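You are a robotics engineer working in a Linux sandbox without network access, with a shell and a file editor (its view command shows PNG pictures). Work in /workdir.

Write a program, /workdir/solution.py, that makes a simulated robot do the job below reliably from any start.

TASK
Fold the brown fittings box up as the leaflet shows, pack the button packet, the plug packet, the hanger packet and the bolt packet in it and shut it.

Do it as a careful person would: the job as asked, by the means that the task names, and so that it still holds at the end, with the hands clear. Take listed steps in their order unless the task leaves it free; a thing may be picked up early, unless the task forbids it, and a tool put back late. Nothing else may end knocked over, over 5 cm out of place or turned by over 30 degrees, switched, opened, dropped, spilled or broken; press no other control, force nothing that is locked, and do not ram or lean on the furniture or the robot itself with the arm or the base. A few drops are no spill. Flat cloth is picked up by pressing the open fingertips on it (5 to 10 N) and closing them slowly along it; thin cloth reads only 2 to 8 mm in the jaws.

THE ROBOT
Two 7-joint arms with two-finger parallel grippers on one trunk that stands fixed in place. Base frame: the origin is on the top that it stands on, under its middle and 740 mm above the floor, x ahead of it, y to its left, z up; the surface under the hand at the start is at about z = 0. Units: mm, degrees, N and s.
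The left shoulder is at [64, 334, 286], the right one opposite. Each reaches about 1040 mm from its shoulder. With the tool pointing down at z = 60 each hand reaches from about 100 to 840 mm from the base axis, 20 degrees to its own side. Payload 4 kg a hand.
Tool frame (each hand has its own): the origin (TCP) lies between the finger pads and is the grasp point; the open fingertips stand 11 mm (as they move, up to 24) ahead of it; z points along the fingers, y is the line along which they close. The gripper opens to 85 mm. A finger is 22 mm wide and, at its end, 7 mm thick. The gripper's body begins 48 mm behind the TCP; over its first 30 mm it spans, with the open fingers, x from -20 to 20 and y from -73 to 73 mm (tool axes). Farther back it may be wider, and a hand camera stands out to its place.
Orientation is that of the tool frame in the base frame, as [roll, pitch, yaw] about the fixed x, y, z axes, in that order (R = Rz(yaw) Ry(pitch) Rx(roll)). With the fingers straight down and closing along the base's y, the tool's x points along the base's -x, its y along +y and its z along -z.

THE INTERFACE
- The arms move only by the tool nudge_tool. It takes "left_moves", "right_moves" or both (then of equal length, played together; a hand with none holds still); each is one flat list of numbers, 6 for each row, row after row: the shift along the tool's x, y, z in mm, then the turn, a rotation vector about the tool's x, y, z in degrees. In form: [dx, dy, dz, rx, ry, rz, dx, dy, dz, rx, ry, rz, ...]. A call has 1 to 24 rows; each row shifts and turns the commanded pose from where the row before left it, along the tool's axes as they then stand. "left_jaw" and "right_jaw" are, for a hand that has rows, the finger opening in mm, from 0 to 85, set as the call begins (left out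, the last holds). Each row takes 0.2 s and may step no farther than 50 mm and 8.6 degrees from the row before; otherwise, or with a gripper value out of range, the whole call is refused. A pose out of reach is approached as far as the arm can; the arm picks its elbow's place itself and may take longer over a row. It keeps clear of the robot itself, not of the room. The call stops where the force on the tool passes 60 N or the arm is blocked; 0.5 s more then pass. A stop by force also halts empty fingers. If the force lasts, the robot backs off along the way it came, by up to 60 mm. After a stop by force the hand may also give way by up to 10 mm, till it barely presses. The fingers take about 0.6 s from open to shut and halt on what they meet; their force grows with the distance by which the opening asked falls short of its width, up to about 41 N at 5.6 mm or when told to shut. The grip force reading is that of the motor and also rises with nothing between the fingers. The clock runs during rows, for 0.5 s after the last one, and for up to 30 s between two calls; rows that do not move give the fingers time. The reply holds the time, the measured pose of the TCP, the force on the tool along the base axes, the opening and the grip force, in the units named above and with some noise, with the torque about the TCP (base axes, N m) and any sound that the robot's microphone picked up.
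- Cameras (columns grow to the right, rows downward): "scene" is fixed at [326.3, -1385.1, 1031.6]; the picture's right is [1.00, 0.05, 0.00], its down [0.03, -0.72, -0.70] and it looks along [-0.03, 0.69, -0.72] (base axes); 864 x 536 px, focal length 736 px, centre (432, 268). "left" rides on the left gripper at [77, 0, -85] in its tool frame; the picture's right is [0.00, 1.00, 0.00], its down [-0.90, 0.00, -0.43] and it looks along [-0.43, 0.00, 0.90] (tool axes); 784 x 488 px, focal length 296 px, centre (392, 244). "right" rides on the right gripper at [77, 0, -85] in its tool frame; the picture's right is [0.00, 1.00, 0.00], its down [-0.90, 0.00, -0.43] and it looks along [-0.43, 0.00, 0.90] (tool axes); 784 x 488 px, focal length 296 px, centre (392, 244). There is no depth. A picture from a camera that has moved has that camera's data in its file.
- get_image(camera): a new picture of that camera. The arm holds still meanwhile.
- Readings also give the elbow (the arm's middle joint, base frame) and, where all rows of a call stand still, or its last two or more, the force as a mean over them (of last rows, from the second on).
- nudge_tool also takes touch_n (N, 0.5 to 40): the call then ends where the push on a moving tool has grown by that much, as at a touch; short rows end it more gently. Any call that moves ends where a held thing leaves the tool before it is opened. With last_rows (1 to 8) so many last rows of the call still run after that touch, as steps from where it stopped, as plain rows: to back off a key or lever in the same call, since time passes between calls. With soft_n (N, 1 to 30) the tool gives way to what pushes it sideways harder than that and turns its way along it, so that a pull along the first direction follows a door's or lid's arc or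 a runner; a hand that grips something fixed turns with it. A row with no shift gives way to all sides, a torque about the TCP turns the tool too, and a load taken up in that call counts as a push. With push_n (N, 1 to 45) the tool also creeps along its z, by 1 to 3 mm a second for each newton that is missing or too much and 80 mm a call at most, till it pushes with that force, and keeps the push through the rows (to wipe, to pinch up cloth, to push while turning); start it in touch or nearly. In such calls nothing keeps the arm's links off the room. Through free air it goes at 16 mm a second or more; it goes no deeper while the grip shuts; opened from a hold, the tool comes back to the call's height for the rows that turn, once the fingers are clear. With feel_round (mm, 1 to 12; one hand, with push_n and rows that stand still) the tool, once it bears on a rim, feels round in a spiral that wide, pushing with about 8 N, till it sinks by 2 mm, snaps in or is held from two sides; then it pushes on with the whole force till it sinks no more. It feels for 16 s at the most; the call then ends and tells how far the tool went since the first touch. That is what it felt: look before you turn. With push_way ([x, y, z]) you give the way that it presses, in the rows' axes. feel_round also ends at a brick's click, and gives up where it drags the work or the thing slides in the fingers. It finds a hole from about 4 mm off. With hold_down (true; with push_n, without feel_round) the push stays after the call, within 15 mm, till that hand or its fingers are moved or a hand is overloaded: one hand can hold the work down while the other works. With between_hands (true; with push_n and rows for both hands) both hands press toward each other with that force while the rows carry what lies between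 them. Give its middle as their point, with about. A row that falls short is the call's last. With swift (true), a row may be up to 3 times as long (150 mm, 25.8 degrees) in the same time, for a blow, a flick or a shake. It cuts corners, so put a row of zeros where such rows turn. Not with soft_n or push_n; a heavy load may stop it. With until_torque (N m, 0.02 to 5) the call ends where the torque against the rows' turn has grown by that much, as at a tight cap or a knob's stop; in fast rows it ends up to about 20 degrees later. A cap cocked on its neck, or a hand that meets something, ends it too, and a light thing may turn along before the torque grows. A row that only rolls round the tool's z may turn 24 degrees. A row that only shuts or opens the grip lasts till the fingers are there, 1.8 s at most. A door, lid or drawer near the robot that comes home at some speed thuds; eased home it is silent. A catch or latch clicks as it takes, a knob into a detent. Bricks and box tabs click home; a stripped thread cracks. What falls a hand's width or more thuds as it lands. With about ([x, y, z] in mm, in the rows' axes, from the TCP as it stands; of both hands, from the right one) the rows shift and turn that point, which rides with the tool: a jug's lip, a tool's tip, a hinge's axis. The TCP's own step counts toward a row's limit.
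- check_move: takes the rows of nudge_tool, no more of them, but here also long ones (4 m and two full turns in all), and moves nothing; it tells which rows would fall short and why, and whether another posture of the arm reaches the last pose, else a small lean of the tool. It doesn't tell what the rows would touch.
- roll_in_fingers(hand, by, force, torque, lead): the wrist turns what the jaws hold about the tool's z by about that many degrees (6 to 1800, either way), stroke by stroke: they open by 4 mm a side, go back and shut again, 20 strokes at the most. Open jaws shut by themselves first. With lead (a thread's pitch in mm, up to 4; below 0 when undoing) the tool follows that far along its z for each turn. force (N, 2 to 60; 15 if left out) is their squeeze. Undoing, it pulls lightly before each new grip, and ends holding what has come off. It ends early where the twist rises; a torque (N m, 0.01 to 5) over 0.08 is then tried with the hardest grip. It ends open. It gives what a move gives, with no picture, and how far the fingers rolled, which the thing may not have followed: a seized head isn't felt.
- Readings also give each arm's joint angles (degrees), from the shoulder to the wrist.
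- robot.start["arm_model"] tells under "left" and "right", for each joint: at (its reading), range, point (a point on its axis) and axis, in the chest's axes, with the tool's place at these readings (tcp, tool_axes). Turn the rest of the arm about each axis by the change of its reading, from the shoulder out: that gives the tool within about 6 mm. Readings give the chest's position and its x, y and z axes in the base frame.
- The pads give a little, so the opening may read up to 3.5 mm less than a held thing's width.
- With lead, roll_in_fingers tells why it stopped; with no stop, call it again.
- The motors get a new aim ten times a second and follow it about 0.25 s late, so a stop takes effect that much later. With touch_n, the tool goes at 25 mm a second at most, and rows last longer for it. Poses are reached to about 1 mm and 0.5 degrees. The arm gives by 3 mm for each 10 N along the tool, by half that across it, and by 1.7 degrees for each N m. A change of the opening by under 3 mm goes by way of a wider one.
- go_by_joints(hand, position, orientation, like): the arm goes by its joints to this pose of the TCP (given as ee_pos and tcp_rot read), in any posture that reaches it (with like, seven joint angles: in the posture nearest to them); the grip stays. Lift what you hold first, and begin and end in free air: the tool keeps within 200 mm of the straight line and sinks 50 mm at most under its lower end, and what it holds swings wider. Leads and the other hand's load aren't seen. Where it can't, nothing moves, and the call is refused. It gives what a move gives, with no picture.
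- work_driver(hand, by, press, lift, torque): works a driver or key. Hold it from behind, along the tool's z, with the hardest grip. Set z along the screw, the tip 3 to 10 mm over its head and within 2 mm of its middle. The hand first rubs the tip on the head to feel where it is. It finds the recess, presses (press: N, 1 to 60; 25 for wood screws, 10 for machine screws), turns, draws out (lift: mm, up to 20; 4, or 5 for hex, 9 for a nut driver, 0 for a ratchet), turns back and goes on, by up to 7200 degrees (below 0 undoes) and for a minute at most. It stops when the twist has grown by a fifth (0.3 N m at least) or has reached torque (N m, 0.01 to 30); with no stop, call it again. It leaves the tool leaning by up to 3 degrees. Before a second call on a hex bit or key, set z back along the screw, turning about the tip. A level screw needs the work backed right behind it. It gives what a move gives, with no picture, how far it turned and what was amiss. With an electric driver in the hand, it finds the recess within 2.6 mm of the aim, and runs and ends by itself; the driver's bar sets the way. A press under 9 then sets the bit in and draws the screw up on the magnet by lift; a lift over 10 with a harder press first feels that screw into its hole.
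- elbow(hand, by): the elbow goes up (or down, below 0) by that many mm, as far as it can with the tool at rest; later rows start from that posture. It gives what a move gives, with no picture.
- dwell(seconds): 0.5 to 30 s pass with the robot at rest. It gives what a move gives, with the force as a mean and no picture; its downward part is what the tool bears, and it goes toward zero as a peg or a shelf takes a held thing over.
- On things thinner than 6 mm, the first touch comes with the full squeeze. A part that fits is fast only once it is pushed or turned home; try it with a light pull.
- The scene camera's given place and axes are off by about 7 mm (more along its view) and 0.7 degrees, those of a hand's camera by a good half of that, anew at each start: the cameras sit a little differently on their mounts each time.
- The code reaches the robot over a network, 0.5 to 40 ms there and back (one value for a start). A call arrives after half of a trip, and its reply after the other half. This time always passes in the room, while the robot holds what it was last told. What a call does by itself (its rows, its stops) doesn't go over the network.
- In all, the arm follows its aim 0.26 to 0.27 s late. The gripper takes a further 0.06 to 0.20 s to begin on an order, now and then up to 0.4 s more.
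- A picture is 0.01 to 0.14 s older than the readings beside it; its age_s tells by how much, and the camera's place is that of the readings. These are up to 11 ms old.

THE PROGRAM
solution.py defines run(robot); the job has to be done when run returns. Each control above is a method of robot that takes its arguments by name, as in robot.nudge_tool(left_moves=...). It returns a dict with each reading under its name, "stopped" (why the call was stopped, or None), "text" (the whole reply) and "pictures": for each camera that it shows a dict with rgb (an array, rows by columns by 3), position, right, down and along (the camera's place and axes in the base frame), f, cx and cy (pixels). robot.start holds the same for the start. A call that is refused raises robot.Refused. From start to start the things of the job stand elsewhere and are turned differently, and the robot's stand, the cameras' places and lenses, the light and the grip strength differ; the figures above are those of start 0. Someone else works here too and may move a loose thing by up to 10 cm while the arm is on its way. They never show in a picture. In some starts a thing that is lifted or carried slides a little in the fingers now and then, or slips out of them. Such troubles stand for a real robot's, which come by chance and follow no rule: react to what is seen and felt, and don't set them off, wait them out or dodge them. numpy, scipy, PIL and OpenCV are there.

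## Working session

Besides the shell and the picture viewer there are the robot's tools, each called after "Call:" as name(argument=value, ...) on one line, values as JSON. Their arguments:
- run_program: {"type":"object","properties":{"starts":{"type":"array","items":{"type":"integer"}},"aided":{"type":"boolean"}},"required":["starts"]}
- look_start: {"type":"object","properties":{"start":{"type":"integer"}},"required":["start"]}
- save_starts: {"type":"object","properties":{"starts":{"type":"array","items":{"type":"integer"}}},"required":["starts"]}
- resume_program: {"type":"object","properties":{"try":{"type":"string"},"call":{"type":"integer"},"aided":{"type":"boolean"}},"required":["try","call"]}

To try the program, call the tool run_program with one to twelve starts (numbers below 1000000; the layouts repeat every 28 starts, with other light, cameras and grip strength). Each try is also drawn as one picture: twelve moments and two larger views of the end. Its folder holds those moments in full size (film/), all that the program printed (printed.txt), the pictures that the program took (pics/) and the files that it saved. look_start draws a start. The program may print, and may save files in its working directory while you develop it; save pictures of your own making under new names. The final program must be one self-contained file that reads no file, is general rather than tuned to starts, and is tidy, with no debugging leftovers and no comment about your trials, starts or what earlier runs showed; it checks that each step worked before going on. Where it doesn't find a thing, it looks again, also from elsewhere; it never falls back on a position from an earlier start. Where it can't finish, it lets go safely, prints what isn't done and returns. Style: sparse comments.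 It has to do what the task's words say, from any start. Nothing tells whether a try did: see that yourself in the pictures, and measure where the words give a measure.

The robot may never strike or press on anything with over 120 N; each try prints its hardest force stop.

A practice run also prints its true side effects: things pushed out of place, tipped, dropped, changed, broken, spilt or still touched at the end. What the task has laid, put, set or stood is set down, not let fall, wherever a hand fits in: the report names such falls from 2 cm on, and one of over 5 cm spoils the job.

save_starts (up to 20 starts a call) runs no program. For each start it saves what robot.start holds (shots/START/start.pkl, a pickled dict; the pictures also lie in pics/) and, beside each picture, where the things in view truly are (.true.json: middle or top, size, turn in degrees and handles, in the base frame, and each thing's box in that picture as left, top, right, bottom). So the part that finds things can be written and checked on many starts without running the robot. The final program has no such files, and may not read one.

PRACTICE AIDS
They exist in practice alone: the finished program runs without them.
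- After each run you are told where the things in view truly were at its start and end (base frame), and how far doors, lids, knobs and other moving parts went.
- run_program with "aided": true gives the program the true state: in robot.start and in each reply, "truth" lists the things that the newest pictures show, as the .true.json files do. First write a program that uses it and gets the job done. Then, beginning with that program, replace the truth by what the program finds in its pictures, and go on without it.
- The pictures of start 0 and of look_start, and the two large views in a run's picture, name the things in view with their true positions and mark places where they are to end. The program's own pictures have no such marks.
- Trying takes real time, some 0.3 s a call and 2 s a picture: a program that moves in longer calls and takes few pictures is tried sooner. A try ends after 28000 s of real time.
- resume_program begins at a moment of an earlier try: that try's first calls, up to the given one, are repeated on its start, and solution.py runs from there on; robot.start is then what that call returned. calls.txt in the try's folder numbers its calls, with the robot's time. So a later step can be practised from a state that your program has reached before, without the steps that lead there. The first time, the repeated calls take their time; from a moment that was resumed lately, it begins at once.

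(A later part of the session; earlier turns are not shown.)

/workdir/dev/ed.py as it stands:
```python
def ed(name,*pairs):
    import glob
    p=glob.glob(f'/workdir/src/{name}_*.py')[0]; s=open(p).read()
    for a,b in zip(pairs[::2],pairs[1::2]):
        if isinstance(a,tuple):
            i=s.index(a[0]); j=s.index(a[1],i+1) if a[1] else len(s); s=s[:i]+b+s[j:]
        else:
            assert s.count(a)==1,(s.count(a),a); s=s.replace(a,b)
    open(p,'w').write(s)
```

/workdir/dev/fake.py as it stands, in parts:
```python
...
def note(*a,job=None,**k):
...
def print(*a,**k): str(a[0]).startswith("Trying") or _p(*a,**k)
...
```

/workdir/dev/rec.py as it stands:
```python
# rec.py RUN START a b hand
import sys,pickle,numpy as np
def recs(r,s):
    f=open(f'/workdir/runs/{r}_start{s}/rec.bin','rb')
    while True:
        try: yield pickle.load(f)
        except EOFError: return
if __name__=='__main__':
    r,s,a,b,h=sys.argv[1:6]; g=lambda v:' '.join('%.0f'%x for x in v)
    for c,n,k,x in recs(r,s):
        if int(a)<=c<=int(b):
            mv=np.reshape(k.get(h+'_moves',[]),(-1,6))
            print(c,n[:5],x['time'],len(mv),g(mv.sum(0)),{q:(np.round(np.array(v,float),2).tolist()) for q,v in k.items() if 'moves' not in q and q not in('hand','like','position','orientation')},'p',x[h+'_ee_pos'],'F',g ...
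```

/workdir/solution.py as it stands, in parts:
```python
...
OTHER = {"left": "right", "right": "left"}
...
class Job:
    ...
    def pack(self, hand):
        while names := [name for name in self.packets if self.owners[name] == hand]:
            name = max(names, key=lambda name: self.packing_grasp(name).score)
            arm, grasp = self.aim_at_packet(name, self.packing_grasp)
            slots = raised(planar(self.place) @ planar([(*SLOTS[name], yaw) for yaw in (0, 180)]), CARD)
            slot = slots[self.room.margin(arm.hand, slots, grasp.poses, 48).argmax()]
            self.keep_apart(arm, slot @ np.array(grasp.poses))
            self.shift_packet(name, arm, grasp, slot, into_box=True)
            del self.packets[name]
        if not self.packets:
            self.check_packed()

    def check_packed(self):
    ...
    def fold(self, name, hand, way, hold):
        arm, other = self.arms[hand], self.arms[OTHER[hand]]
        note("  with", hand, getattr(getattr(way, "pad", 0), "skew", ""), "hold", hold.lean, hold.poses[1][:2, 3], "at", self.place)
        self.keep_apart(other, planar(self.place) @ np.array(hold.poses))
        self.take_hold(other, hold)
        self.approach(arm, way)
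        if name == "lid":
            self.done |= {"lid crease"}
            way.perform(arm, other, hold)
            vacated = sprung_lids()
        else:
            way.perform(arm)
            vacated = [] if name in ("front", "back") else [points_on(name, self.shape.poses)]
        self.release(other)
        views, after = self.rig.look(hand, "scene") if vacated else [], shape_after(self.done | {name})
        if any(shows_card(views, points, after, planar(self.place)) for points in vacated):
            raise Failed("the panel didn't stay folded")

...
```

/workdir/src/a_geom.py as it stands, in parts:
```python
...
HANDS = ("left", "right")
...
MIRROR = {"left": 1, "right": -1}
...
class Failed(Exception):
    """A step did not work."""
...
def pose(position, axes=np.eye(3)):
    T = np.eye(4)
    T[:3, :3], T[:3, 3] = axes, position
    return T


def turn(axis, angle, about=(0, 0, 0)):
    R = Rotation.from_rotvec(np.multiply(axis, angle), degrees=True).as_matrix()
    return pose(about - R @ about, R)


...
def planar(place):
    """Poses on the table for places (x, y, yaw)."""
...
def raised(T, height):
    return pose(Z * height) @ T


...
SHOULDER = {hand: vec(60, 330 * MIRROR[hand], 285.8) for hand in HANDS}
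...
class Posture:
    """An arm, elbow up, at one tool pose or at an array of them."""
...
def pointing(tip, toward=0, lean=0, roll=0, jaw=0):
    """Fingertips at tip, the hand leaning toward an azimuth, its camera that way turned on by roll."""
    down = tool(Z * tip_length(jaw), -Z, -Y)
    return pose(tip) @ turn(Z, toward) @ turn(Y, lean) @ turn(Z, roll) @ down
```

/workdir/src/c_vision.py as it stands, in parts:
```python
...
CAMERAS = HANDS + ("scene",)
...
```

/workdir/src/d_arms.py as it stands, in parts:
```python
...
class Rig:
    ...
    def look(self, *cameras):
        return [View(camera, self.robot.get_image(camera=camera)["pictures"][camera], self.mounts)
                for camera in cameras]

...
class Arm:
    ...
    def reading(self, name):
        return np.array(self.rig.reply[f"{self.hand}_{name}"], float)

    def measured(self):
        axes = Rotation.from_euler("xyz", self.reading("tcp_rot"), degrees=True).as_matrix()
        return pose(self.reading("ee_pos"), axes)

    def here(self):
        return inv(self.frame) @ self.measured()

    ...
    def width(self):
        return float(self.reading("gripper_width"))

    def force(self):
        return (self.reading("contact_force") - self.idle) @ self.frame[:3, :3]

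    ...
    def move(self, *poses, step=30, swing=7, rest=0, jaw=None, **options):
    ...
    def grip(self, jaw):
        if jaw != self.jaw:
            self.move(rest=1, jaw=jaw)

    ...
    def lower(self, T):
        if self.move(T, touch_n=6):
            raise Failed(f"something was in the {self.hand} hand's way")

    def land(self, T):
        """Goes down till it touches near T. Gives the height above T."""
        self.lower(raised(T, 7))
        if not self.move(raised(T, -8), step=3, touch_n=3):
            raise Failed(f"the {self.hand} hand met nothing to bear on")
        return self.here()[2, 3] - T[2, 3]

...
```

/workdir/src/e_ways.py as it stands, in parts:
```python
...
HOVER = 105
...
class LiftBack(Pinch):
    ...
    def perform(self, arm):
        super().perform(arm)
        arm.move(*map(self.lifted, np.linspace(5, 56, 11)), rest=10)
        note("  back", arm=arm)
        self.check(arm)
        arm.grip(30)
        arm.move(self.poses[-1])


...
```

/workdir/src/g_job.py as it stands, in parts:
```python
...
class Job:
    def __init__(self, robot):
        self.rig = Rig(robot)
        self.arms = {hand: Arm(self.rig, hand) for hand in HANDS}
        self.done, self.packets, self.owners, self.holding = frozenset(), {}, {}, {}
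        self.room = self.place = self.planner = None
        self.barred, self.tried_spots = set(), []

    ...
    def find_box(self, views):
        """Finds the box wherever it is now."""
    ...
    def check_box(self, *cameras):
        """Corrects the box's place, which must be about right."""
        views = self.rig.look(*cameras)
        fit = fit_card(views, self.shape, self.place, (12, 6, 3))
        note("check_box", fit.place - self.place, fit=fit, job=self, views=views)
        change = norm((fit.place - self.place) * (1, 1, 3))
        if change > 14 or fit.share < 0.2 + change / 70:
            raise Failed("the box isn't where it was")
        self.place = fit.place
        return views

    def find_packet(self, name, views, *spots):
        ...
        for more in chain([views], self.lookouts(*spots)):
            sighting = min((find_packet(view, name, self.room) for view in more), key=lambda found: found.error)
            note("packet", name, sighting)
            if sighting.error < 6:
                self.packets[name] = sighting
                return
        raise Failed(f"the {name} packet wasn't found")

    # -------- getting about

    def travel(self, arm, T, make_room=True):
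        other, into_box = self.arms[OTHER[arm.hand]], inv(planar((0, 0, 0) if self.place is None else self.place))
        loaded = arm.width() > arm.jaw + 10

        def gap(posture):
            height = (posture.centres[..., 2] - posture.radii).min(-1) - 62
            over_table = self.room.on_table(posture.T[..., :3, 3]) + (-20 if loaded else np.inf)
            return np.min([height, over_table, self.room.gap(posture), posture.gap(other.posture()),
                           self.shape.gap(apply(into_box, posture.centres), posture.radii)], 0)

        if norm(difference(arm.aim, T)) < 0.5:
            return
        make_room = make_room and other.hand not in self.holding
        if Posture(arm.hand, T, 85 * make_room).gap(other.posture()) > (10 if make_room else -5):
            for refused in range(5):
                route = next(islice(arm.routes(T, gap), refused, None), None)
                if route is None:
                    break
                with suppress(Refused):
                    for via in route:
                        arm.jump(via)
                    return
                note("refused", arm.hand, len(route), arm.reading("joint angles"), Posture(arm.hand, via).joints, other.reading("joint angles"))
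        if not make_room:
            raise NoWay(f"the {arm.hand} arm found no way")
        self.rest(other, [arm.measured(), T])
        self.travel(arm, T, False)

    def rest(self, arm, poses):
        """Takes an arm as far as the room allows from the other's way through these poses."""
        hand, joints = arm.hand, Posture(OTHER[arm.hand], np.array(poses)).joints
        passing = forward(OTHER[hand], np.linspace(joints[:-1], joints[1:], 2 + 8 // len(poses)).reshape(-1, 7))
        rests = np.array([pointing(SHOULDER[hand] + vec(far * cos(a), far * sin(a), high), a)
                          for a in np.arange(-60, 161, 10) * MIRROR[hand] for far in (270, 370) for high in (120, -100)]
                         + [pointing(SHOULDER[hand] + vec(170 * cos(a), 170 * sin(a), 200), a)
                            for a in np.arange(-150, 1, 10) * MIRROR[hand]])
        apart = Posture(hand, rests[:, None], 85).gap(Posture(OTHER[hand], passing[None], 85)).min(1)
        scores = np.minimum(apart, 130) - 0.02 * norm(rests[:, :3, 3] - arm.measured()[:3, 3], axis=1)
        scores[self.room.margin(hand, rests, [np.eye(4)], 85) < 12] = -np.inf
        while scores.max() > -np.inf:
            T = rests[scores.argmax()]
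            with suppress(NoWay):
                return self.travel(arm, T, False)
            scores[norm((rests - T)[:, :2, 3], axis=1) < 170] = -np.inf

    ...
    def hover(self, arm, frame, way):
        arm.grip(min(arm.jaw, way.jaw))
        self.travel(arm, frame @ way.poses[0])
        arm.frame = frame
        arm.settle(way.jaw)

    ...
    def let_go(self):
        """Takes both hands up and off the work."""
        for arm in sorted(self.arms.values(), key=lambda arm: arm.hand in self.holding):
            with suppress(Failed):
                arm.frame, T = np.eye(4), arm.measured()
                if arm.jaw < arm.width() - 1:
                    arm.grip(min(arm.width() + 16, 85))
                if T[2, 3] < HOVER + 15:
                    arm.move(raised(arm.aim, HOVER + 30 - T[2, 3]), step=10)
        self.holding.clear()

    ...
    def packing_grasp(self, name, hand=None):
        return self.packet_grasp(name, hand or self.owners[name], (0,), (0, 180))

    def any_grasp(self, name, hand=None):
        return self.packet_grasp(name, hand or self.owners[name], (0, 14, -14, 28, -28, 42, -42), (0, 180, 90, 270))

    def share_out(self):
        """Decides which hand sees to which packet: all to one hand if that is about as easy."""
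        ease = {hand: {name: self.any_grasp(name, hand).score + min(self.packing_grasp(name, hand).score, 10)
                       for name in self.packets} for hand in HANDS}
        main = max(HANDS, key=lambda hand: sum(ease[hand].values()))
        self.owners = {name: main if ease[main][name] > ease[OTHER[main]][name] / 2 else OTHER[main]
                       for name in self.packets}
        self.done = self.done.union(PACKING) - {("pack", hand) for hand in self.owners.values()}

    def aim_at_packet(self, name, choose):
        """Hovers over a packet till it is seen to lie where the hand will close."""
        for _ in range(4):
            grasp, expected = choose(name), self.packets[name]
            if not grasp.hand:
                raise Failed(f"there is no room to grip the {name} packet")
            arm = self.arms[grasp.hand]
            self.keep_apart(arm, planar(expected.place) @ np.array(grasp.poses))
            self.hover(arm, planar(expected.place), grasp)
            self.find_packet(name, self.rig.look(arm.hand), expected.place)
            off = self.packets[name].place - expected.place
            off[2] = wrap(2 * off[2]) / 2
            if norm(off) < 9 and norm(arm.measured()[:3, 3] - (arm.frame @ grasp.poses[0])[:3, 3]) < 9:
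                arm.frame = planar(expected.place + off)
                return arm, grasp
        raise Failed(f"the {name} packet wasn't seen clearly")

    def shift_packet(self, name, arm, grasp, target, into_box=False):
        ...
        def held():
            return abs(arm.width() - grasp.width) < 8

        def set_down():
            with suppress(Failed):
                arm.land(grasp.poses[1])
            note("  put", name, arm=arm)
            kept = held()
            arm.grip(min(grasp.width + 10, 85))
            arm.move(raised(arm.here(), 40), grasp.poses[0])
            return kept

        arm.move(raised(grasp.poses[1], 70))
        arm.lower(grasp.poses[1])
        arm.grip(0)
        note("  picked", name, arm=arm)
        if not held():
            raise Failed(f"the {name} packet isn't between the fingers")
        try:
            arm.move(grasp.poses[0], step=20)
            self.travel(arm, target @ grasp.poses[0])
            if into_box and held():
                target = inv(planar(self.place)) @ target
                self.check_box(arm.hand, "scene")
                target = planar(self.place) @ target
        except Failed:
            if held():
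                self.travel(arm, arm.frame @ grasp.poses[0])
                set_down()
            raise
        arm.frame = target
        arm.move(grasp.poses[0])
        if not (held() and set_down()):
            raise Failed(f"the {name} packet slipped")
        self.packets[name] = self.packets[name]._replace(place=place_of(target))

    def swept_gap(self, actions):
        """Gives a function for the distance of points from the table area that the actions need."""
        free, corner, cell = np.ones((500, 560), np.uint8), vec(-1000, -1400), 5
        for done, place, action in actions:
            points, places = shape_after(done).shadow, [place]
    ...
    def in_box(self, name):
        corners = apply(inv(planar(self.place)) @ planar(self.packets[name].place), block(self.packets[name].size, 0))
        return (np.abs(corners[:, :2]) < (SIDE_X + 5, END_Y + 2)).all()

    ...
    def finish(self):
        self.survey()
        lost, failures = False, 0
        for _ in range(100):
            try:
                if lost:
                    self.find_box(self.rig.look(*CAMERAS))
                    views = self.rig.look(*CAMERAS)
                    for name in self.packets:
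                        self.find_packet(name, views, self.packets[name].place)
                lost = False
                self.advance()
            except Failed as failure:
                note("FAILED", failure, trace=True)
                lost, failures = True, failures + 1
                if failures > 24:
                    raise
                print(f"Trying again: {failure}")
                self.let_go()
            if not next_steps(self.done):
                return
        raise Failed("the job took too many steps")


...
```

```bash
cd /workdir; cat > /tmp/e.py <<'E'
exec(open('/workdir/dev/ed.py').read())
ed('g', ("        rests = np.array([pointing(SHOULDER", "        apart = Posture(hand, rests"),
'''        spots = [*product(range(-60, 161, 10), (270, 370), (120, -100)), *product(range(-150, 1, 10), [185], [165])]
        rests = np.array([pose(SHOULDER[hand]) @ turn(Z, azimuth * MIRROR[hand]) @ pointing((far, 0, high))
                          for azimuth, far, high in spots])
''',
"        self.barred, self.tried_spots = set(), []","        self.barred, self.tried_spots, self.misses = set(), [], Counter()",
("        ease = {hand: {name: self.any_grasp","        main = max(HANDS"),
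'''        ease = {hand: {name: self.ease(name, hand) for name in self.packets} for hand in HANDS}
''',
"    def share_out(self):",'''    def ease(self, name, hand):
        room = self.any_grasp(name, hand).score + min(self.packing_grasp(name, hand).score, 10)
        return room / 4 ** self.misses[name, hand]

    def share_out(self):''',
'''            self.hover(arm, planar(expected.place), grasp)
''','''            try:
                self.hover(arm, planar(expected.place), grasp)
            except NoWay:
                self.misses[name, arm.hand] += 1
                raise
''')
E
python3 /tmp/e.py; ./build fails=7; timeout 500 python3 dev/nw2.py 061_start16:702 2>&1 | cut -c1-330
python3 dev/rec.py 061 2 505 519 right | cut -c1-190;  python3 dev/rec.py 061 2 505 519 left | cut -c1-190; grep -n -B12 -A14 "STOP" runs/061_start2/log.txt | cut -c1-220
```

```text
2103 lines
paR22 liR12
505 nudge 973.0 5 0 -0 0 0 0 0 {'push_n': 26.0, 'push_way': [0.58, -0.26, 0.78], 'hold_down': 1.0} p [242.1, 121.7, 28.6] F 1 -0 29 w 0.0 q 87 45 4 107 48 34 54 
506 nudge 974.5 5 -0 -0 0 0 0 0 {'push_n': 26.0, 'push_way': [0.58, -0.26, 0.78], 'hold_down': 1.0} p [242.1, 121.6, 28.6] F 1 -1 28 w 0.0 q 87 45 4 107 48 34 54 
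507 go_by 979.0 0 0 0 0 0 0 0 {} p [242.1, 121.6, 28.6] F 0 -1 28 w 0.0 q 87 45 4 107 48 34 54 
508 nudge 980.2 0 0 0 0 0 0 0 {} p [242.1, 121.6, 28.6] F 0 -1 28 w 0.0 q 87 45 4 107 48 34 54 
512 nudge 981.1 0 0 0 0 0 0 0 {} p [242.1, 121.6, 28.6] F 1 0 28 w 0.0 q 87 45 4 107 48 34 54 
513 nudge 984.6 0 0 0 0 0 0 0 {'touch_n': 6.0} p [242.1, 121.6, 28.6] F 0 -1 28 w 0.0 q 87 45 4 107 48 34 54 
514 nudge 985.7 0 0 0 0 0 0 0 {'left_jaw': 22.0} p [242.1, 121.6, 28.6] F 1 -1 28 w 0.0 q 87 45 4 107 48 34 54 
515 nudge 986.9 0 0 0 0 0 0 0 {'left_jaw': 0.0} p [242.0, 121.7, 28.6] F -1 -1 29 w 0.0 q 87 45 4 107 48 34 54 
516 nudge 989.6 0 0 0 0 0 0 0 {} p [241.2, 121.4, 29.8] F -0 -1 2 w 0.0 q 87 45 4 107 48 34 54 d pose is now the measured one
517 nudge 991.3 0 0 0 0 0 0 0 {'left_jaw': 18.7} p [241.0, 121.7, 29.2] F -0 0 3 w 0.0 q 87 45 4 107 48 34 54 
518 nudge 994.0 11 -48 0 -94 0 0 0 {} p [240.9, 119.8, 134.2] F -0 1 -0 w 0.0 q 82 33 -4 104 41 47 66 
505 nudge 973.0 0 0 0 0 0 0 0 {'push_n': 26.0, 'push_way': [0.58, -0.26, 0.78], 'hold_down': 1.0} p [380.9, 515.0, 210.6] F -0 -0 0 w 40.0 q -28 15 3 109 -1 57 1 
506 nudge 974.5 0 0 0 0 0 0 0 {'push_n': 26.0, 'push_way': [0.58, -0.26, 0.78], 'hold_down': 1.0} p [380.9, 515.0, 210.6] F -0 -1 0 w 40.0 q -28 15 3 109 -1 57 1 
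507 go_by 979.0 0 0 0 0 0 0 0 {} p [339.4, -116.6, 124.1] F 0 -0 -1 w 40.0 q 57 40 -1 85 1 56 30 
508 nudge 980.2 3 0 0 0 0 0 0 {} p [339.6, -116.6, 124.5] F 1 -1 -1 w 40.0 q 57 40 -1 85 1 56 30 
512 nudge 981.1 1 1 -1 0 0 0 -0 {} p [340.5, -117.2, 124.5] F -0 -0 0 w 40.0 q 57 40 -1 85 1 56 30 
513 nudge 984.6 3 0 0 74 0 0 0 {'touch_n': 6.0} p [340.5, -117.7, 51.1] F 0 0 1 w 40.0 q 58 46 -0 88 0 46 31 
514 nudge 985.7 1 0 0 0 0 0 0 {'left_jaw': 22.0} p [340.5, -117.7, 51.1] F -1 -1 1 w 21.8 q 58 46 -0 88 0 46 31 
515 nudge 986.9 1 0 0 0 0 0 0 {'left_jaw': 0.0} p [341.4, -117.7, 51.2] F 2 -1 1 w 2.7 q 58 46 -0 88 0 46 31 
516 nudge 989.6 21 -73 0 -128 0 31 0 {} p [337.5, -32.4, 147.5] F 0 -0 -1 w 2.7 q 16 26 -31 119 -19 20 64 d pose is now the measured one
517 nudge 991.3 1 0 0 0 0 0 0 {'left_jaw': 18.7} p [337.1, -32.6, 147.4] F -0 1 -0 w 18.5 q 16 26 -31 119 -19 20 64 
518 nudge 994.0 0 0 0 0 0 0 0 {} p [337.1, -32.6, 147.3] F 0 0 -0 w 18.5 q 16 26 -31 119 -19 20 64 
181-  pry -0.66 13 3.8 | tip 104 225 1 e 9 0 1 F 14 1 2 w 42.2 box [0.3 -0.9 0.7]
182-  lifted | tip 89 225 34 e 8 0 2 F 11 -2 6 w 42.1 rlw=48 box [0.3 -0.9 0.7]
183-  bent | tip 33 225 16 e 1 -0 1 F 3 -2 3 w 40.3 rlw=158 box [3.3 -0.9 0.7]
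184-  eased | tip -25 165 6 e -2 -2 6 F 3 -0 4 w 0.0 rlw=93 box [-0.5 0.5 0.7]
185-== back call 493 t 945.9 cpu 88
186-  with left  hold 27 [11 -15] at [254 105 -179]
187-check_box [-1.3 1.9 0.1] doubt 0.98 share 0.92 pic93 ERR [0.9 -1.0 -0.6]
188-  bear | tip -1 -15 8 e -1 -2 6 F 0 1 11 w 0.0 box [-0.9 1.0 0.6]
189-  hold 26 | tip -0 -15 7 e -1 -2 6 F -0 0 28 w 0.0 box [-0.9 1.0 0.6]
190-  hold 26 | tip -0 -15 7 e -0 -2 6 F -1 1 27 w 0.0 box [-0.9 1.0 0.6]
191-check_box [1.0 -1.3 0.1] doubt 1.06 share 0.71 pic96 ERR [-0.0 0.3 -0.6]
192-  pinch | tip -82 225 27 e -1 0 1 F -1 0 2 w 2.7 llw=90 box [0.0 -0.3 0.1]
193:STOP 516 stopped in row 12 (right hand): the force on the tool passed its limit at 60 N (the readin [16 26 -31 119 -19 20 64] [87 45 3.6 107 48 34 54] [0.3 -0.3 -0.7] [-0.4 -1.0 1.9]
194-FAILED stopped in row 12 (right hand): the force on the tool passed its limit at 60 N (the readings are from after the stop); the commanded pose is now the measured one call 516 t 989.6 cpu 88 play < move < perform <
195-find_box (([252 108 -179] 0.92 0.74) ([252 108 -179] 0.92 0.74)) doubt 0.92 share 0.74 pic99 ERR [0.2 0.1 0.1]
196-packet button (1.46 [272 306 123] (66 40 20))
197-packet plug (23.3 [-15 202 38] (64 42 18))
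198-packet plug (23.3 [-15 202 38] (64 42 18))
199-packet plug (23.6 [-15 202 38] (64 42 18))
200-packet plug (8.1 [-33 227 158] (64 42 18))
201-packet plug (23.4 [-15 203 38] (64 42 18))
202-packet plug (inf None None)
203-packet plug (inf None None)
204-packet plug (1.39 [-41 221 0.0] (64 42 18))
205-packet hanger (2.84 [294 -586 62] (70 40 18))
206-packet bolt (1.56 [19 140 117] (62 36 18))
207-== back call 545 t 1024.3 cpu 92
```

```bash
cd /workdir; for r in runs/06[01]_start* runs/058_start*; do grep -H -A1 "^  back" $r/log.txt | tr '\n' ' ' | sed 's/runs.//g; s/.log.txt//g' | cut -c1-210; echo; done | grep back; grep -n -B8 -A6 "STOP" runs/061_start22/log.txt | cut -c1-220; python3 dev/rec.py 061 22 143 151 right | cut -c1-190
```

```text
060_start0:  back | tip -82 140 133 e -0 2 0 F -2 3 -3 w 2.6 lbe=87 l=-11 box [-0.9 0.3 -0.5] 060_start0-  eased | tip -1 -17 6 e 1 3 7 F 1 1 5 w 0.2 bw=16 lbe=81 box [-1.6 0.0 -0.4] 
060_start1:  back | tip 81 140 134 e -0 1 0 F 1 1 -5 w 3.4 l=-3 box [-1.2 1.4 -0.1] 060_start1-  eased | tip 0 -17 8 e -1 4 8 F -1 4 8 w 0.0 bw=16 box [-1.0 0.1 -0.1] 
060_start14:  back | tip -82 143 133 e -0 4 1 F 0 7 4 w 2.9 llw=90 l=-12 rbe=88 wt=88 box [-0.8 1.8 -0.2] 060_start14-  eased | tip -1 -16 6 e -1 1 5 F -0 0 2 w 0.1 bw=16 rbe=82 box [-0.7 2.2 -0.1] 
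060_start19:  back | tip -83 142 134 e -1 3 1 F -0 7 2 w 3.2 lbe=88 l=-13 box [-0.1 1.0 0.2] 060_start19-  eased | tip -0 -16 6 e -0 3 7 F -1 1 5 w 0.1 bw=16 lbe=83 box [1.9 2.7 0.3] 
060_start25:  back | tip -82 140 134 e 0 1 0 F 0 4 -1 w 2.8 lbe=87 l=-6 box [0.6 0.7 -0.2] 060_start25-  eased | tip 1 -17 6 e 0 3 7 F 1 1 3 w 0.1 bw=16 lbe=81 box [1.7 0.5 -0.1] 
060_start5:  back | tip -82 141 134 e -1 2 0 F -2 4 -0 w 3.1 bw=62 lbe=87 l=-10 rbe=87 box [-0.6 1.2 -0.2] 060_start5-  eased | tip 0 -15 6 e -1 4 7 F -0 1 5 w 0.3 bw=16 lbe=83 l=-2 rbe=83 box [-0.4 0.7 -0.2] 
060_start7:  back | tip -81 140 135 e 1 1 2 F -1 4 -3 w 2.6 iw=97 l=-9 rbe=87 wt=82 box [0.2 -1.1 -0.3] 060_start7-  eased | tip -1 -15 6 e -0 2 6 F 1 -1 2 w 0.0 bw=17 rbe=83 box [-0.6 -0.7 -0.5] 
061_start10:  back | tip -82 140 134 e 0 1 1 F -4 4 -1 w 2.9 bw=58 iw=92 lbe=87 l=-4 rbe=87 wt=88 box [-1.0 0.9 -0.5] 061_start10-  eased | tip -1 20 8 e 0 -2 7 F -2 2 3 w 0.0 bw=15 lbe=83 l=-2 rbe=81 box [-1.2
061_start12:  back | tip -82 140 134 e -1 1 0 F -1 3 -1 w 2.9 bw=58 lbe=87 llw=90 l=-2 box [-1.1 1.5 -0.1] 061_start12-  eased | tip 0 -16 6 e 0 3 7 F 1 1 3 w 0.1 bw=16 lbe=82 box [-1.2 1.0 -0.1] 
061_start16:  back | tip -82 139 135 e 0 1 1 F -2 6 4 w 3.1 bw=55 lbe=87 rbe=87 box [-0.4 0.2 -0.0] 061_start16-  eased | tip -1 -16 6 e -0 2 8 F 1 1 2 w 0.0 bw=15 lbe=82 l=-3 rbe=82 box [-0.4 -1.7 0.1] 
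061_start2:  back | tip -82 142 134 e -0 3 2 F -0 5 1 w 3.3 l=-8 rbe=88 box [0.1 -0.9 -0.1] 061_start2-  eased | tip 0 -15 8 e -0 -3 6 F -1 -0 5 w 0.0 bw=18 rbe=83 box [-1.1 0.3 0.2] 
061_start20:  back | tip -82 141 133 e -1 2 -0 F -1 2 -4 w 2.6 iw=93 l=-14 wt=86 box [-0.3 1.2 -0.2] 061_start20-  eased | tip 1 -16 6 e 1 3 7 F 0 2 3 w 0.4 bw=16 box [-0.2 1.7 -0.2] 
061_start22:  back | tip -82 141 135 e 0 2 2 F -0 4 -0 w 3.4 bw=58 iw=96 lbe=87 l=-4 rbe=87 box [1.1 -2.5 0.1] 061_start22-  eased | tip 0 19 3 e 0 -2 6 F 3 3 7 w 0.1 bw=16 lbe=81 l=-2 rbe=82 box [-1.1 -1.1 -0.
061_start23:  back | tip -81 141 134 e 1 2 0 F 1 3 -1 w 2.7 l=-6 box [0.8 0.8 0.1] 061_start23-  eased | tip 0 -14 6 e 1 2 7 F -0 -1 6 w 0.0 bw=15 box [1.4 0.9 0.0] 
061_start26:  back | tip 82 141 135 e 0 2 2 F 2 4 2 w 2.8 lbe=87 l=-3 rbe=87 box [0.7 -0.7 0.1] 061_start26-  eased | tip 3 -18 6 e -2 2 8 F -0 2 6 w 0.0 bw=16 lbe=82 rbe=83 box [2.2 -2.0 0.1] 
061_start37:  back | tip -82 141 135 e -0 2 1 F 1 1 -4 w 3.4 bw=60 iw=93 llw=90 l=-8 rbe=87 wt=87 box [-0.4 1.2 -0.3] 061_start37-  eased | tip 0 -16 6 e 0 2 6 F -2 1 2 w 0.1 bw=16 l=-2 rbe=81 box [0.2 1.7 -0.3
061_start41:  back | tip -82 143 134 e -0 4 1 F 1 7 3 w 2.5 l=-10 rbe=87 box [-0.2 -1.5 -0.2] 061_start41-  eased | tip -0 -15 3 e -5 0 8 F -4 -0 9 w 0.0 bw=16 rbe=81 box [1.0 -0.9 0.3] 
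061_start46:  back | tip -82 140 136 e 0 1 2 F -2 4 -3 w 2.9 bw=63 iw=98 l=-11 rbe=87 wt=81 box [-0.3 -0.3 -0.2] 061_start46-  eased | tip -1 -15 3 e -4 2 8 F -3 1 8 w 0.0 bw=17 l=-2 rbe=81 box [-0.3 0.4 -0.0] 
061_start49:  back | tip -81 141 134 e 0 2 0 F 0 6 1 w 2.9 rbe=87 box [0.4 -0.0 -0.2] 061_start49-  eased | tip 1 -14 6 e -4 2 8 F -5 1 8 w 0.0 bw=15 rbe=83 box [-0.7 1.8 -0.1] 
058_start11:  back | tip 81 140 135 e -0 1 1 F 1 4 -3 w 2.7 lbe=87 l=-10 rs=89 box [-0.3 -0.4 -0.0] 058_start11-  eased | tip -1 -15 6 e 1 4 9 F 0 4 7 w 0.0 bw=16 lbe=82 rlw=86 box [0.3 -0.9 -0.1] 
058_start14:  back | tip -82 140 135 e -1 1 2 F 2 4 -4 w 2.8 bw=67 iw=97 l=-16 wt=82 box [-1.2 1.6 0.2] 058_start14-  eased | tip 3 -16 6 e -0 1 6 F -1 1 4 w 0.0 bw=18 box [0.7 2.2 0.3] 
058_start17:  back | tip -83 143 133 e -1 3 0 F -2 5 1 w 2.6 bw=60 l=-9 rbe=87 box [-1.5 1.1 -0.2] 058_start17-  eased | tip 2 -15 6 e -2 2 6 F -2 1 3 w 0.0 bw=16 llw=89 rbe=82 box [-2.1 0.5 -0.2] 
058_start24:  back | tip -82 143 134 e 0 4 1 F -1 7 5 w 2.8 bw=71 lbe=88 l=-15 rbe=88 box [0.4 0.2 -0.1] 058_start24-  eased | tip 1 -18 6 e 1 2 7 F 1 3 4 w 0.0 bw=20 lbe=81 l=-4 rbe=79 box [-0.1 -1.5 -0.2] 
058_start3:  back | tip -82 140 134 e -0 1 1 F 0 2 -1 w 2.6 bw=56 rbe=87 box [-0.6 1.0 -0.0] 058_start3-  eased | tip 1 -15 6 e -0 1 5 F 1 -1 5 w 0.0 bw=15 l=-3 rbe=81 box [-0.8 2.5 -0.0] 
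058_start4:  back | tip -82 140 135 e -0 1 1 F 1 3 -3 w 3.1 l=-6 rbe=87 box [-1.8 0.9 -0.6] 058_start4-  eased | tip 2 -15 6 e 0 1 5 F -1 1 4 w 0.0 bw=16 llw=88 rbe=82 box [-0.9 -0.4 -0.2] 
058_start8:  back | tip 81 138 133 e -1 -0 -0 F 1 -1 -8 w 2.6 iw=100 rs=88 wt=79 box [-1.0 0.5 0.0] 058_start8-  eased | tip -1 -15 6 e -3 2 8 F -2 2 7 w 0.0 bw=14 box [-1.7 0.8 -0.1] 
37-  picked button | tip -1 1 5 e -1 1 0 F -0 1 -0 w 39.9 box [-327 -77 115]
38-  put button | tip 1 1 5 e 0 0 0 F -0 -0 -0 w 39.9 box [-63 519 179]
39-packet hanger (1.26 [9.7 154 123] (70 40 18))
40-park hanger right 22.0 [-140 -620 240] 22.0 0
41-  picked hanger | tip -1 -1 6 e -1 -1 1 F -0 1 2 w 40.0 box [-317 54 56]
42-  put hanger | tip 0 0 6 e 0 0 0 F 1 -0 1 w 40.0 box [-553 0.4 -61]
43-packet plug (1.09 [128 162 96] (64 42 18))
44-park plug right 20.3 [80 -680 60] 20.3 0
45:STOP 149 stopped in row 1 (right hand): the force on the tool passed its limit at 60 N (the reading [-147 15 3.8 109 -1.1 57 1.4] [82 44 1.5 96 -2.5 38 107] [0.2 0.1 0.2] [0.5 0.1 1.2]
46-FAILED stopped in row 1 (right hand): the force on the tool passed its limit at 60 N (the readings are from after the stop); the commanded pose is now the measured one call 149 t 390.9 cpu 66 play < move < grip < shif
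47-find_box (([137 -144 -181] 0.76 0.64) ([137 -144 179] 0.76 0.64)) doubt 0.76 share 0.64 pic27 ERR [0.0 3.4 0.2]
48-packet button (inf None None)
49-packet button (5.1 [205 -663 4.5] (66 40 20))
50-packet plug (2.53 [114 201 98] (64 42 18))
51-packet hanger (2.67 [-144 -622 57] (70 40 18))
143 go_by 378.6 0 0 0 0 0 0 0 {} p [445.5, -432.4, 187.6] F 0 -0 -0 w 50.2 q 0 25 -1 103 25 62 27 
144 go_by 383.5 0 0 0 0 0 0 0 {} p [127.2, 162.9, 129.1] F -1 -0 0 w 50.2 q 83 36 2 91 -2 53 107 
145 nudge 385.0 3 0 0 0 0 0 0 {'right_jaw': 85.0} p [127.6, 163.2, 129.2] F 1 0 0 w 85.1 q 83 36 2 91 -2 53 107 
147 nudge 386.1 2 -1 -1 35 0 0 2 {} p [128.9, 161.8, 92.5] F 0 -0 -0 w 85.1 q 83 39 2 93 -2 48 106 
148 nudge 389.5 3 0 0 70 0 0 0 {'touch_n': 6.0} p [129.0, 163.7, 27.4] F 0 1 5 w 86.0 q 83 45 2 96 -3 38 106 
149 nudge 390.9 1 0 0 0 0 0 0 {'right_jaw': 0.0} p [129.4, 169.3, 41.6] F 0 0 1 w 0.0 q 82 44 2 96 -2 38 107 d pose is now the measured one
150 nudge 391.8 10 0 3 -93 0 0 0 {} p [129.6, 168.9, 47.6] F 0 0 2 w 0.0 q 82 43 1 96 -2 39 106 d pose is now the measured one
```

```bash
cd /workdir; ls pics | head -40; ls runs | tail -3; cat runs/061_start2/printed.txt | head
```

```text
a.png
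all0.jpg
all12.jpg
all24.jpg
all24s.jpg
v.png
v2.png
061_start41
061_start46
061_start49
Trying again: stopped in row 12 (right hand): the force on the tool passed its limit at 60 N (the readings are from after the stop); the commanded pose is now the measured one
```

```bash
cd /workdir; cat > /tmp/e.py <<'E'
exec(open('/workdir/dev/ed.py').read())
ed('g', '''        arm.lower(grasp.poses[1])
        arm.grip(0)
''','''        arm.lower(grasp.poses[1])
        if arm.force()[2] > 3.5:
            raise Failed(f"a finger came down on the {name} packet")
        arm.grip(0)
''',
"        for arm in sorted(self.arms.values(), key=lambda arm: arm.hand in self.holding):","        for arm in 2 * sorted(self.arms.values(), key=lambda arm: arm.hand in self.holding):")
ed('e', "np.linspace(5, 56, 11)), rest=10)","np.linspace(2, 56, 28)), rest=10)")
E
python3 /tmp/e.py; cat crop; grep -h "  picked" runs/06[01]_start*/log.txt | awk '{for(i=1;i<=NF;i++) if($i=="F") print $(i+3)}' | sort -n | uniq -c; awk 'length>120 && !/^ *note\(/ {print FILENAME": "FNR}' src/*.py
```

```text
#!/usr/bin/env python3
# crop  file:x0,y0,x1,y1 ...  -> pics/v.png (side by side, height 480)
import sys,glob
from PIL import Image
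ims=[]
for a in sys.argv[1:]:
    f,_,b=a.partition(':'); im=Image.open(sorted(glob.glob('/workdir/runs/'+f))[-1]).convert('RGB')
    if b: im=im.crop(tuple(map(int,b.split(','))))
    H=440; ims.append(im.resize((im.width*H//im.height,H),Image.LANCZOS))
rows=[[]]
for im in ims:
    if sum(i.width for i in rows[-1])+im.width>1450: rows.append([])
    rows[-1].append(im)
W=Image.new('RGB',(max(sum(i.width for i in r) for r in rows),H*len(rows)))
for j,r in enumerate(rows):
    x=0
    for im in r: W.paste(im,(x,j*H)); x+=im.width
W.save('/workdir/pics/v.png')
      4 -2
     18 -1
     40 -0
     57 0
     38 1
     10 2
      1 3
```

View /workdir/start0/pics/000_left.png

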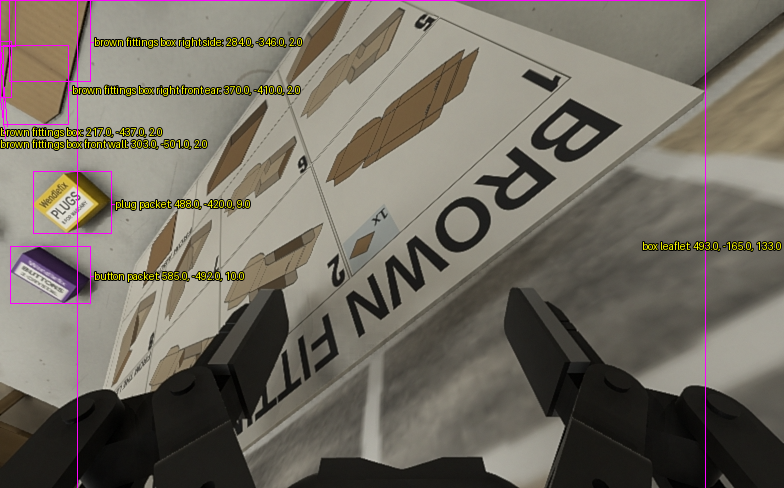

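```bash
cd /workdir; python3 - <<'E'
import re,glob,numpy as np
R=[]
for f in glob.glob('runs/06[01]_start*/log.txt')+glob.glob('runs/058_start*/log.txt'):
    step=''
    for l in open(f):
        if l.startswith('=='): step=l.split(' call')[0][3:]
        m=re.match(r'check_box \[(.*?)\] doubt (\S+) share (\S+) (pic\d+) ERR \[(.*?)\]',l)
        if m:
            c=np.array(m[1].split(),float); e=np.array(m[5].split(),float)
            R.append((float(m[3]),float(m[2]),np.linalg.norm(c*(1,1,3)),np.linalg.norm(e*(1,1,3)),f.split('/')[1],step,m[4]))
print(len(R), np.percentile([r[0] for r in R],[1,2,5,10,50]), np.percentile([r[3] for r in R],[50,90,99,100]))
for r in sorted(R)[:14]: print('%.2f %.1f ch %.1f err %.1f'%r[:4],*r[4:])
print()
for r in sorted(R,key=lambda r:-r[3])[:10]: print('%.2f %.1f ch %.1f err %.1f'%r[:4],*r[4:])
E
grep -h FAILED runs/061_start*/log.txt | sed 's/ call.*cpu [0-9]*//' | cut -c1-150 | sort | uniq -c | sort -rn
```

```text
1106 [0.3515 0.44   0.5    0.57   0.74  ] [1.42478068 2.32701501 3.23934793 5.52268051]
0.19 2.2 ch 0.9 err 0.9 061_start37 (ear -1 -1) pic38
0.21 2.3 ch 1.9 err 1.1 061_start37 (ear -1 -1) pic56
0.22 4.8 ch 3.1 err 2.9 061_start22 inner pic81
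0.27 3.3 ch 3.2 err 2.0 061_start22 inner pic106
0.30 1.2 ch 5.6 err 2.9 061_start23 (side -1) pic26
0.32 2.6 ch 3.0 err 0.7 060_start9 (ear -1 -1) pic62
0.33 2.5 ch 1.7 err 0.8 060_start9 (ear -1 -1) pic38
0.33 2.6 ch 3.0 err 0.7 060_start9 (ear -1 -1) pic46
0.33 2.6 ch 3.0 err 0.7 060_start9 (ear -1 -1) pic70
0.33 2.6 ch 3.0 err 0.7 060_start9 (ear -1 -1) pic54
0.34 1.5 ch 0.7 err 1.3 061_start37 (ear -1 1) pic71
0.35 1.4 ch 4.0 err 2.0 061_start12 lid pic125
0.38 0.7 ch 1.9 err 1.6 061_start12 (ear -1 -1) pic35
0.39 1.2 ch 2.1 err 1.6 061_start23 (side -1) pic29

0.56 0.8 ch 4.1 err 5.5 061_start26 (wing 1) pic81
0.86 1.2 ch 5.2 err 4.4 061_start20 inner pic75
0.88 1.0 ch 0.9 err 3.7 061_start2 (wing -1) pic68
0.76 0.9 ch 0.8 err 3.6 061_start2 (wing -1) pic71
0.52 1.9 ch 3.7 err 3.5 061_start23 inner pic71
0.86 1.2 ch 4.1 err 3.5 061_start46 inner pic67
0.56 1.0 ch 2.7 err 3.4 061_start22 flap pic117
0.53 1.8 ch 1.0 err 3.4 061_start41 (right [446 -377 56]) pic64
0.70 0.8 ch 0.9 err 3.4 060_start5 lid pic158
0.91 1.4 ch 8.4 err 3.4 061_start2 inner pic61
      6 FAILED the right arm found no way travel < travel < hover < aim_at_packet
      3 FAILED the box isn't where it was check_box < approach < take_hold < fold
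      1 FAILED the plug packet isn't between the fingers shift_packet < pack < advance < finish
      1 FAILED the hanger packet isn't between the fingers shift_packet < pack < advance < finish
      1 FAILED the button packet isn't between the fingers shift_packet < park < advance < finish
      1 FAILED stopped in row 12 (right hand): the force on the tool passed its limit at 60 N (the readings are from after the stop); the commanded pose is no
      1 FAILED stopped in row 1 (right hand): the force on the tool passed its limit at 60 N (the readings are from after the stop); the commanded pose is now
```

```bash
cd /workdir; grep -l -E "packet slipped|thud" runs/0[4-6]*_start*/log.txt | while read f; do echo $f; grep -B3 -A7 -E "packet slipped|thud" $f | grep -v find_box | cut -c1-170 | head -14; done | head -90
```

```text
runs/057_start3/log.txt
packet button (0.78 [245 313 54] (66 40 20))
park button right 22.0 [-80 -660 0.0] 22.0 0
  picked button | tip 0 1 4 e 0 1 -1 F -0 -0 0 w 39.7 box [-415 -189 131]
HEARD thud
FAILED stopped (right hand): the held thing left the tool; the commanded pose is now the measured one call 92 t 263.4 cpu 49 jump < travel < shift_packet < park
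packet button (0.60 [-40 -669 1.5] (66 40 20))
packet plug (2.13 [-201 -582 58] (64 42 18))
packet hanger (3.6 [185 174 32] (70 40 18))
packet bolt (2.01 [79 189 176] (62 36 18))
packet hanger (0.79 [186 173 33] (70 40 18))
runs/060_start25/log.txt
  put bolt | tip -1 0 5 e 0 0 0 F -1 1 1 w 36.0 box [38 -26 180]
packet hanger (1.21 [540 -821 0.0] (70 40 18))
  picked hanger | tip 0 0 3 e 1 0 -2 F -1 1 -1 w 40.2 box [-127 418 -178]
HEARD thud
FAILED stopped in row 6 (right hand): the held thing left the tool; the commanded pose is now the measured one call 621 t 1209.6 cpu 80 play < move < shift_packet < pack
packet hanger (6.0 [546 -837 12] (70 18 40))
== (pack right) call 630 t 1214.2 cpu 83
packet hanger (1.29 [542 -826 1.5] (70 40 18))
packet hanger (1.26 [542 -826 1.5] (70 40 18))
runs/060_start7/log.txt
packet hanger (0.83 [532 -412 144] (70 40 18))
park hanger right 18.3 [620 -680 0.0] 18.3 0
  picked hanger | tip 0 -0 -1 e 0 -0 0 F -0 -0 1 w 70.0 box [243 168 -74]
HEARD thud
FAILED stopped (right hand): the held thing left the tool; the commanded pose is now the measured one call 41 t 124.2 cpu 54 jump < travel < shift_packet < park
packet button (1.36 [500 -663 0.0] (66 40 20))
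packet plug (0.65 [651 -558 130] (64 42 18))
packet hanger (1.21 [580 -479 26] (70 40 18))
packet bolt (1.35 [385 -652 26] (62 36 18))
== (side 1) call 47 t 124.2 cpu 58
--
== (pack right) call 520 t 1012.1 cpu 85
packet button (1.12 [501 -660 0.0] (66 40 20))
  picked button | tip -1 1 3 e -1 1 -1 F 0 1 1 w 39.3 box [-245 614 -171]
```

```bash
cd /workdir; cat > /tmp/e.py <<'E'
exec(open('/workdir/dev/ed.py').read())
ed('g', "fit.share < 0.2 + change / 70","fit.share < 0.14 + change / 50",
("        def set_down():","        arm.move(raised(grasp.poses[1], 70))"),
'''        def set_down():
            with suppress(Failed):
                arm.land(grasp.poses[1])
            note("  put", name, arm=arm)
            if not held():
                raise Failed(f"the {name} packet slipped")
            if (arm.here() - grasp.poses[1])[2, 3] > 24:
                arm.move(grasp.poses[0])
                raise Failed(f"something was in the {name} packet's way")
            arm.grip(min(grasp.width + 10, 85))
            arm.move(raised(arm.here(), 40), grasp.poses[0])

        origin = arm.frame
''',
"            return abs(arm.width() - grasp.width) < 8","            return arm.jaw == 0 and abs(arm.width() - grasp.width) < 8",
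("        except Failed:\n            if held():","        self.packets[name] = self.packets[name]._replace"),
'''            arm.frame = target
            arm.move(grasp.poses[0])
            set_down()
        except Failed:
            if held():
                self.travel(arm, origin @ grasp.poses[0])
                arm.frame = origin
                set_down()
            raise
''',
'''                arm.frame, T = np.eye(4), arm.measured()
                if arm.jaw < arm.width() - 1:
                    arm.grip(min(arm.width() + 16, 85))
                if T[2, 3] < HOVER + 15:
                    arm.move(raised(arm.aim, HOVER + 30 - T[2, 3]), step=10)
''','''                arm.frame = np.eye(4)
                if arm.loaded():
                    arm.move(raised(arm.aim, 20 - arm.height()), step=5, touch_n=3)
                if arm.jaw < arm.width() - 1:
                    arm.grip(min(arm.width() + 16, 85))
                if arm.height() < HOVER + 15:
                    arm.move(raised(arm.aim, HOVER + 30 - arm.height()), step=10)
''',
"        loaded = arm.width() > arm.jaw + 10\n","",
"(-20 if loaded else np.inf)","(-20 if arm.loaded() else np.inf)",
'''                if lost:
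                    self.find_box(self.rig.look(*CAMERAS))
                    views = self.rig.look(*CAMERAS)
                    for name in self.packets:
                        self.find_packet(name, views, self.packets[name].place)
''','''                if lost:
                    self.take_stock()
''',
"    # -------- getting about\n",'''    def take_stock(self):
        """Finds everything anew. A packet that lies in the box where no hand can grip it counts as packed."""
        self.find_box(self.rig.look(*CAMERAS))
        views = self.rig.look(*CAMERAS)
        for name in list(self.packets):
            self.find_packet(name, views, self.packets[name].place)
            if self.in_box(name) and not any(self.any_grasp(name, hand).hand for hand in HANDS):
                del self.packets[name]

    # -------- getting about
''')
ed('d','''    def force(self):''','''    def height(self):
        return self.reading("ee_pos")[2]

    def loaded(self):
        return self.width() > self.jaw + 15

    def force(self):''')
E
python3 /tmp/e.py; ./build fails=7; (./fk 5 | cut -c1-700) & ./fk 12 | cut -c1-700; wait
```

```text
2122 lines
12 [ 239. -396.   56.] P(pl r 680,-440 22) s+L19 [l>259,-416,76] s-R21 e+-L19 e--R20 P(bu r 640,-660 22) P(bo r 740,-340 22) [r>299,-396,-144] e++R20 e-+R20 frL19 [r>359,-496,36] inR20 w+L11 [r>179,-196,-154] w-R20 flR22 baR22 [r>379,-456,-174] paR16 liR16 | jumps 67 50s
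5 [ 260. -448.   32.] P(bu r 720,-400 22) P(bo r 240,0 22) s+R6 P(pl r 300,100 22) P(ha r 160,80 22) [r>300,-408,-118] s-L21 e--L22 e-+R15 e++R19 [r>300,-368,42] e+-R21 frR14 inR20 flL21 [r>180,-468,-48] w+R19 w-L21 baL14 [r>400,-408,-178] paR20 liR21 | jumps 78 56s
```

```bash
cd /workdir; cat > /tmp/e.py <<'E'
exec(open('/workdir/dev/ed.py').read())
ed('g', '''        if not self.packets:
            self.check_packed()
''','',
'''        arm, other = self.arms[hand], self.arms[OTHER[hand]]
        note("  with"''','''        arm, other = self.arms[hand], self.arms[OTHER[hand]]
        if name == "lid" and "lid crease" not in self.done:
            self.check_packed()
        note("  with"''')
E
python3 /tmp/e.py; ./build final; cat > dev/lint.py <<'E'
import ast,re,collections
s=open('/workdir/solution.py').read(); t=ast.parse(s)
uses=collections.Counter()
for n in ast.walk(t):
    if isinstance(n,ast.Name) and isinstance(n.ctx,ast.Load): uses[n.id]+=1
    if isinstance(n,ast.Attribute) and isinstance(n.ctx,ast.Load): uses[n.attr]+=1
for n in ast.walk(t):
    if isinstance(n,(ast.FunctionDef,ast.ClassDef)) and not uses[n.name] and not n.name.startswith('__'): print('def',n.name)
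    if isinstance(n,ast.alias) and not uses[n.asname or n.name]: print('import',n.name)
    if isinstance(n,ast.Attribute) and isinstance(n.ctx,ast.Store) and not uses[n.attr]: print('attr',n.attr)
    if isinstance(n,ast.Name) and isinstance(n.ctx,ast.Store) and not uses[n.id] and n.id!='_': print('name',n.id,n.lineno)
    if isinstance(n,ast.FunctionDef):
        ld={m.id for m in ast.walk(n) if isinstance(m,ast.Name) and isinstance(m.ctx,ast.Load)}
        st={m.id for m in ast.walk(n) if isinstance(m,ast.Name) and isinstance(m.ctx,ast.Store)}|{a.arg for a in n.args.args}
        if st-ld-{'_','self'}: print('local',n.name,st-ld-{'_','self'})
for i,l in enumerate(s.splitlines()):
    if len(l)>120: print('long',i+1)
    if '#' in l and '----' not in l: print(i+1,l.strip())
E
python3 dev/lint.py
```

```text
2012 lines
def run
381 # How dark the leaflet's print is, in cells of 21 mm.
898 # A way has a jaw opening, the box frame poses that it needs room for (the first one in free air)
899 # and a perform method. A way of holding the box also has a release method, and a reach beyond which
900 # the arm is too soft for it.
1079 # A front ear that is left too far in jams the inner wall.
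```

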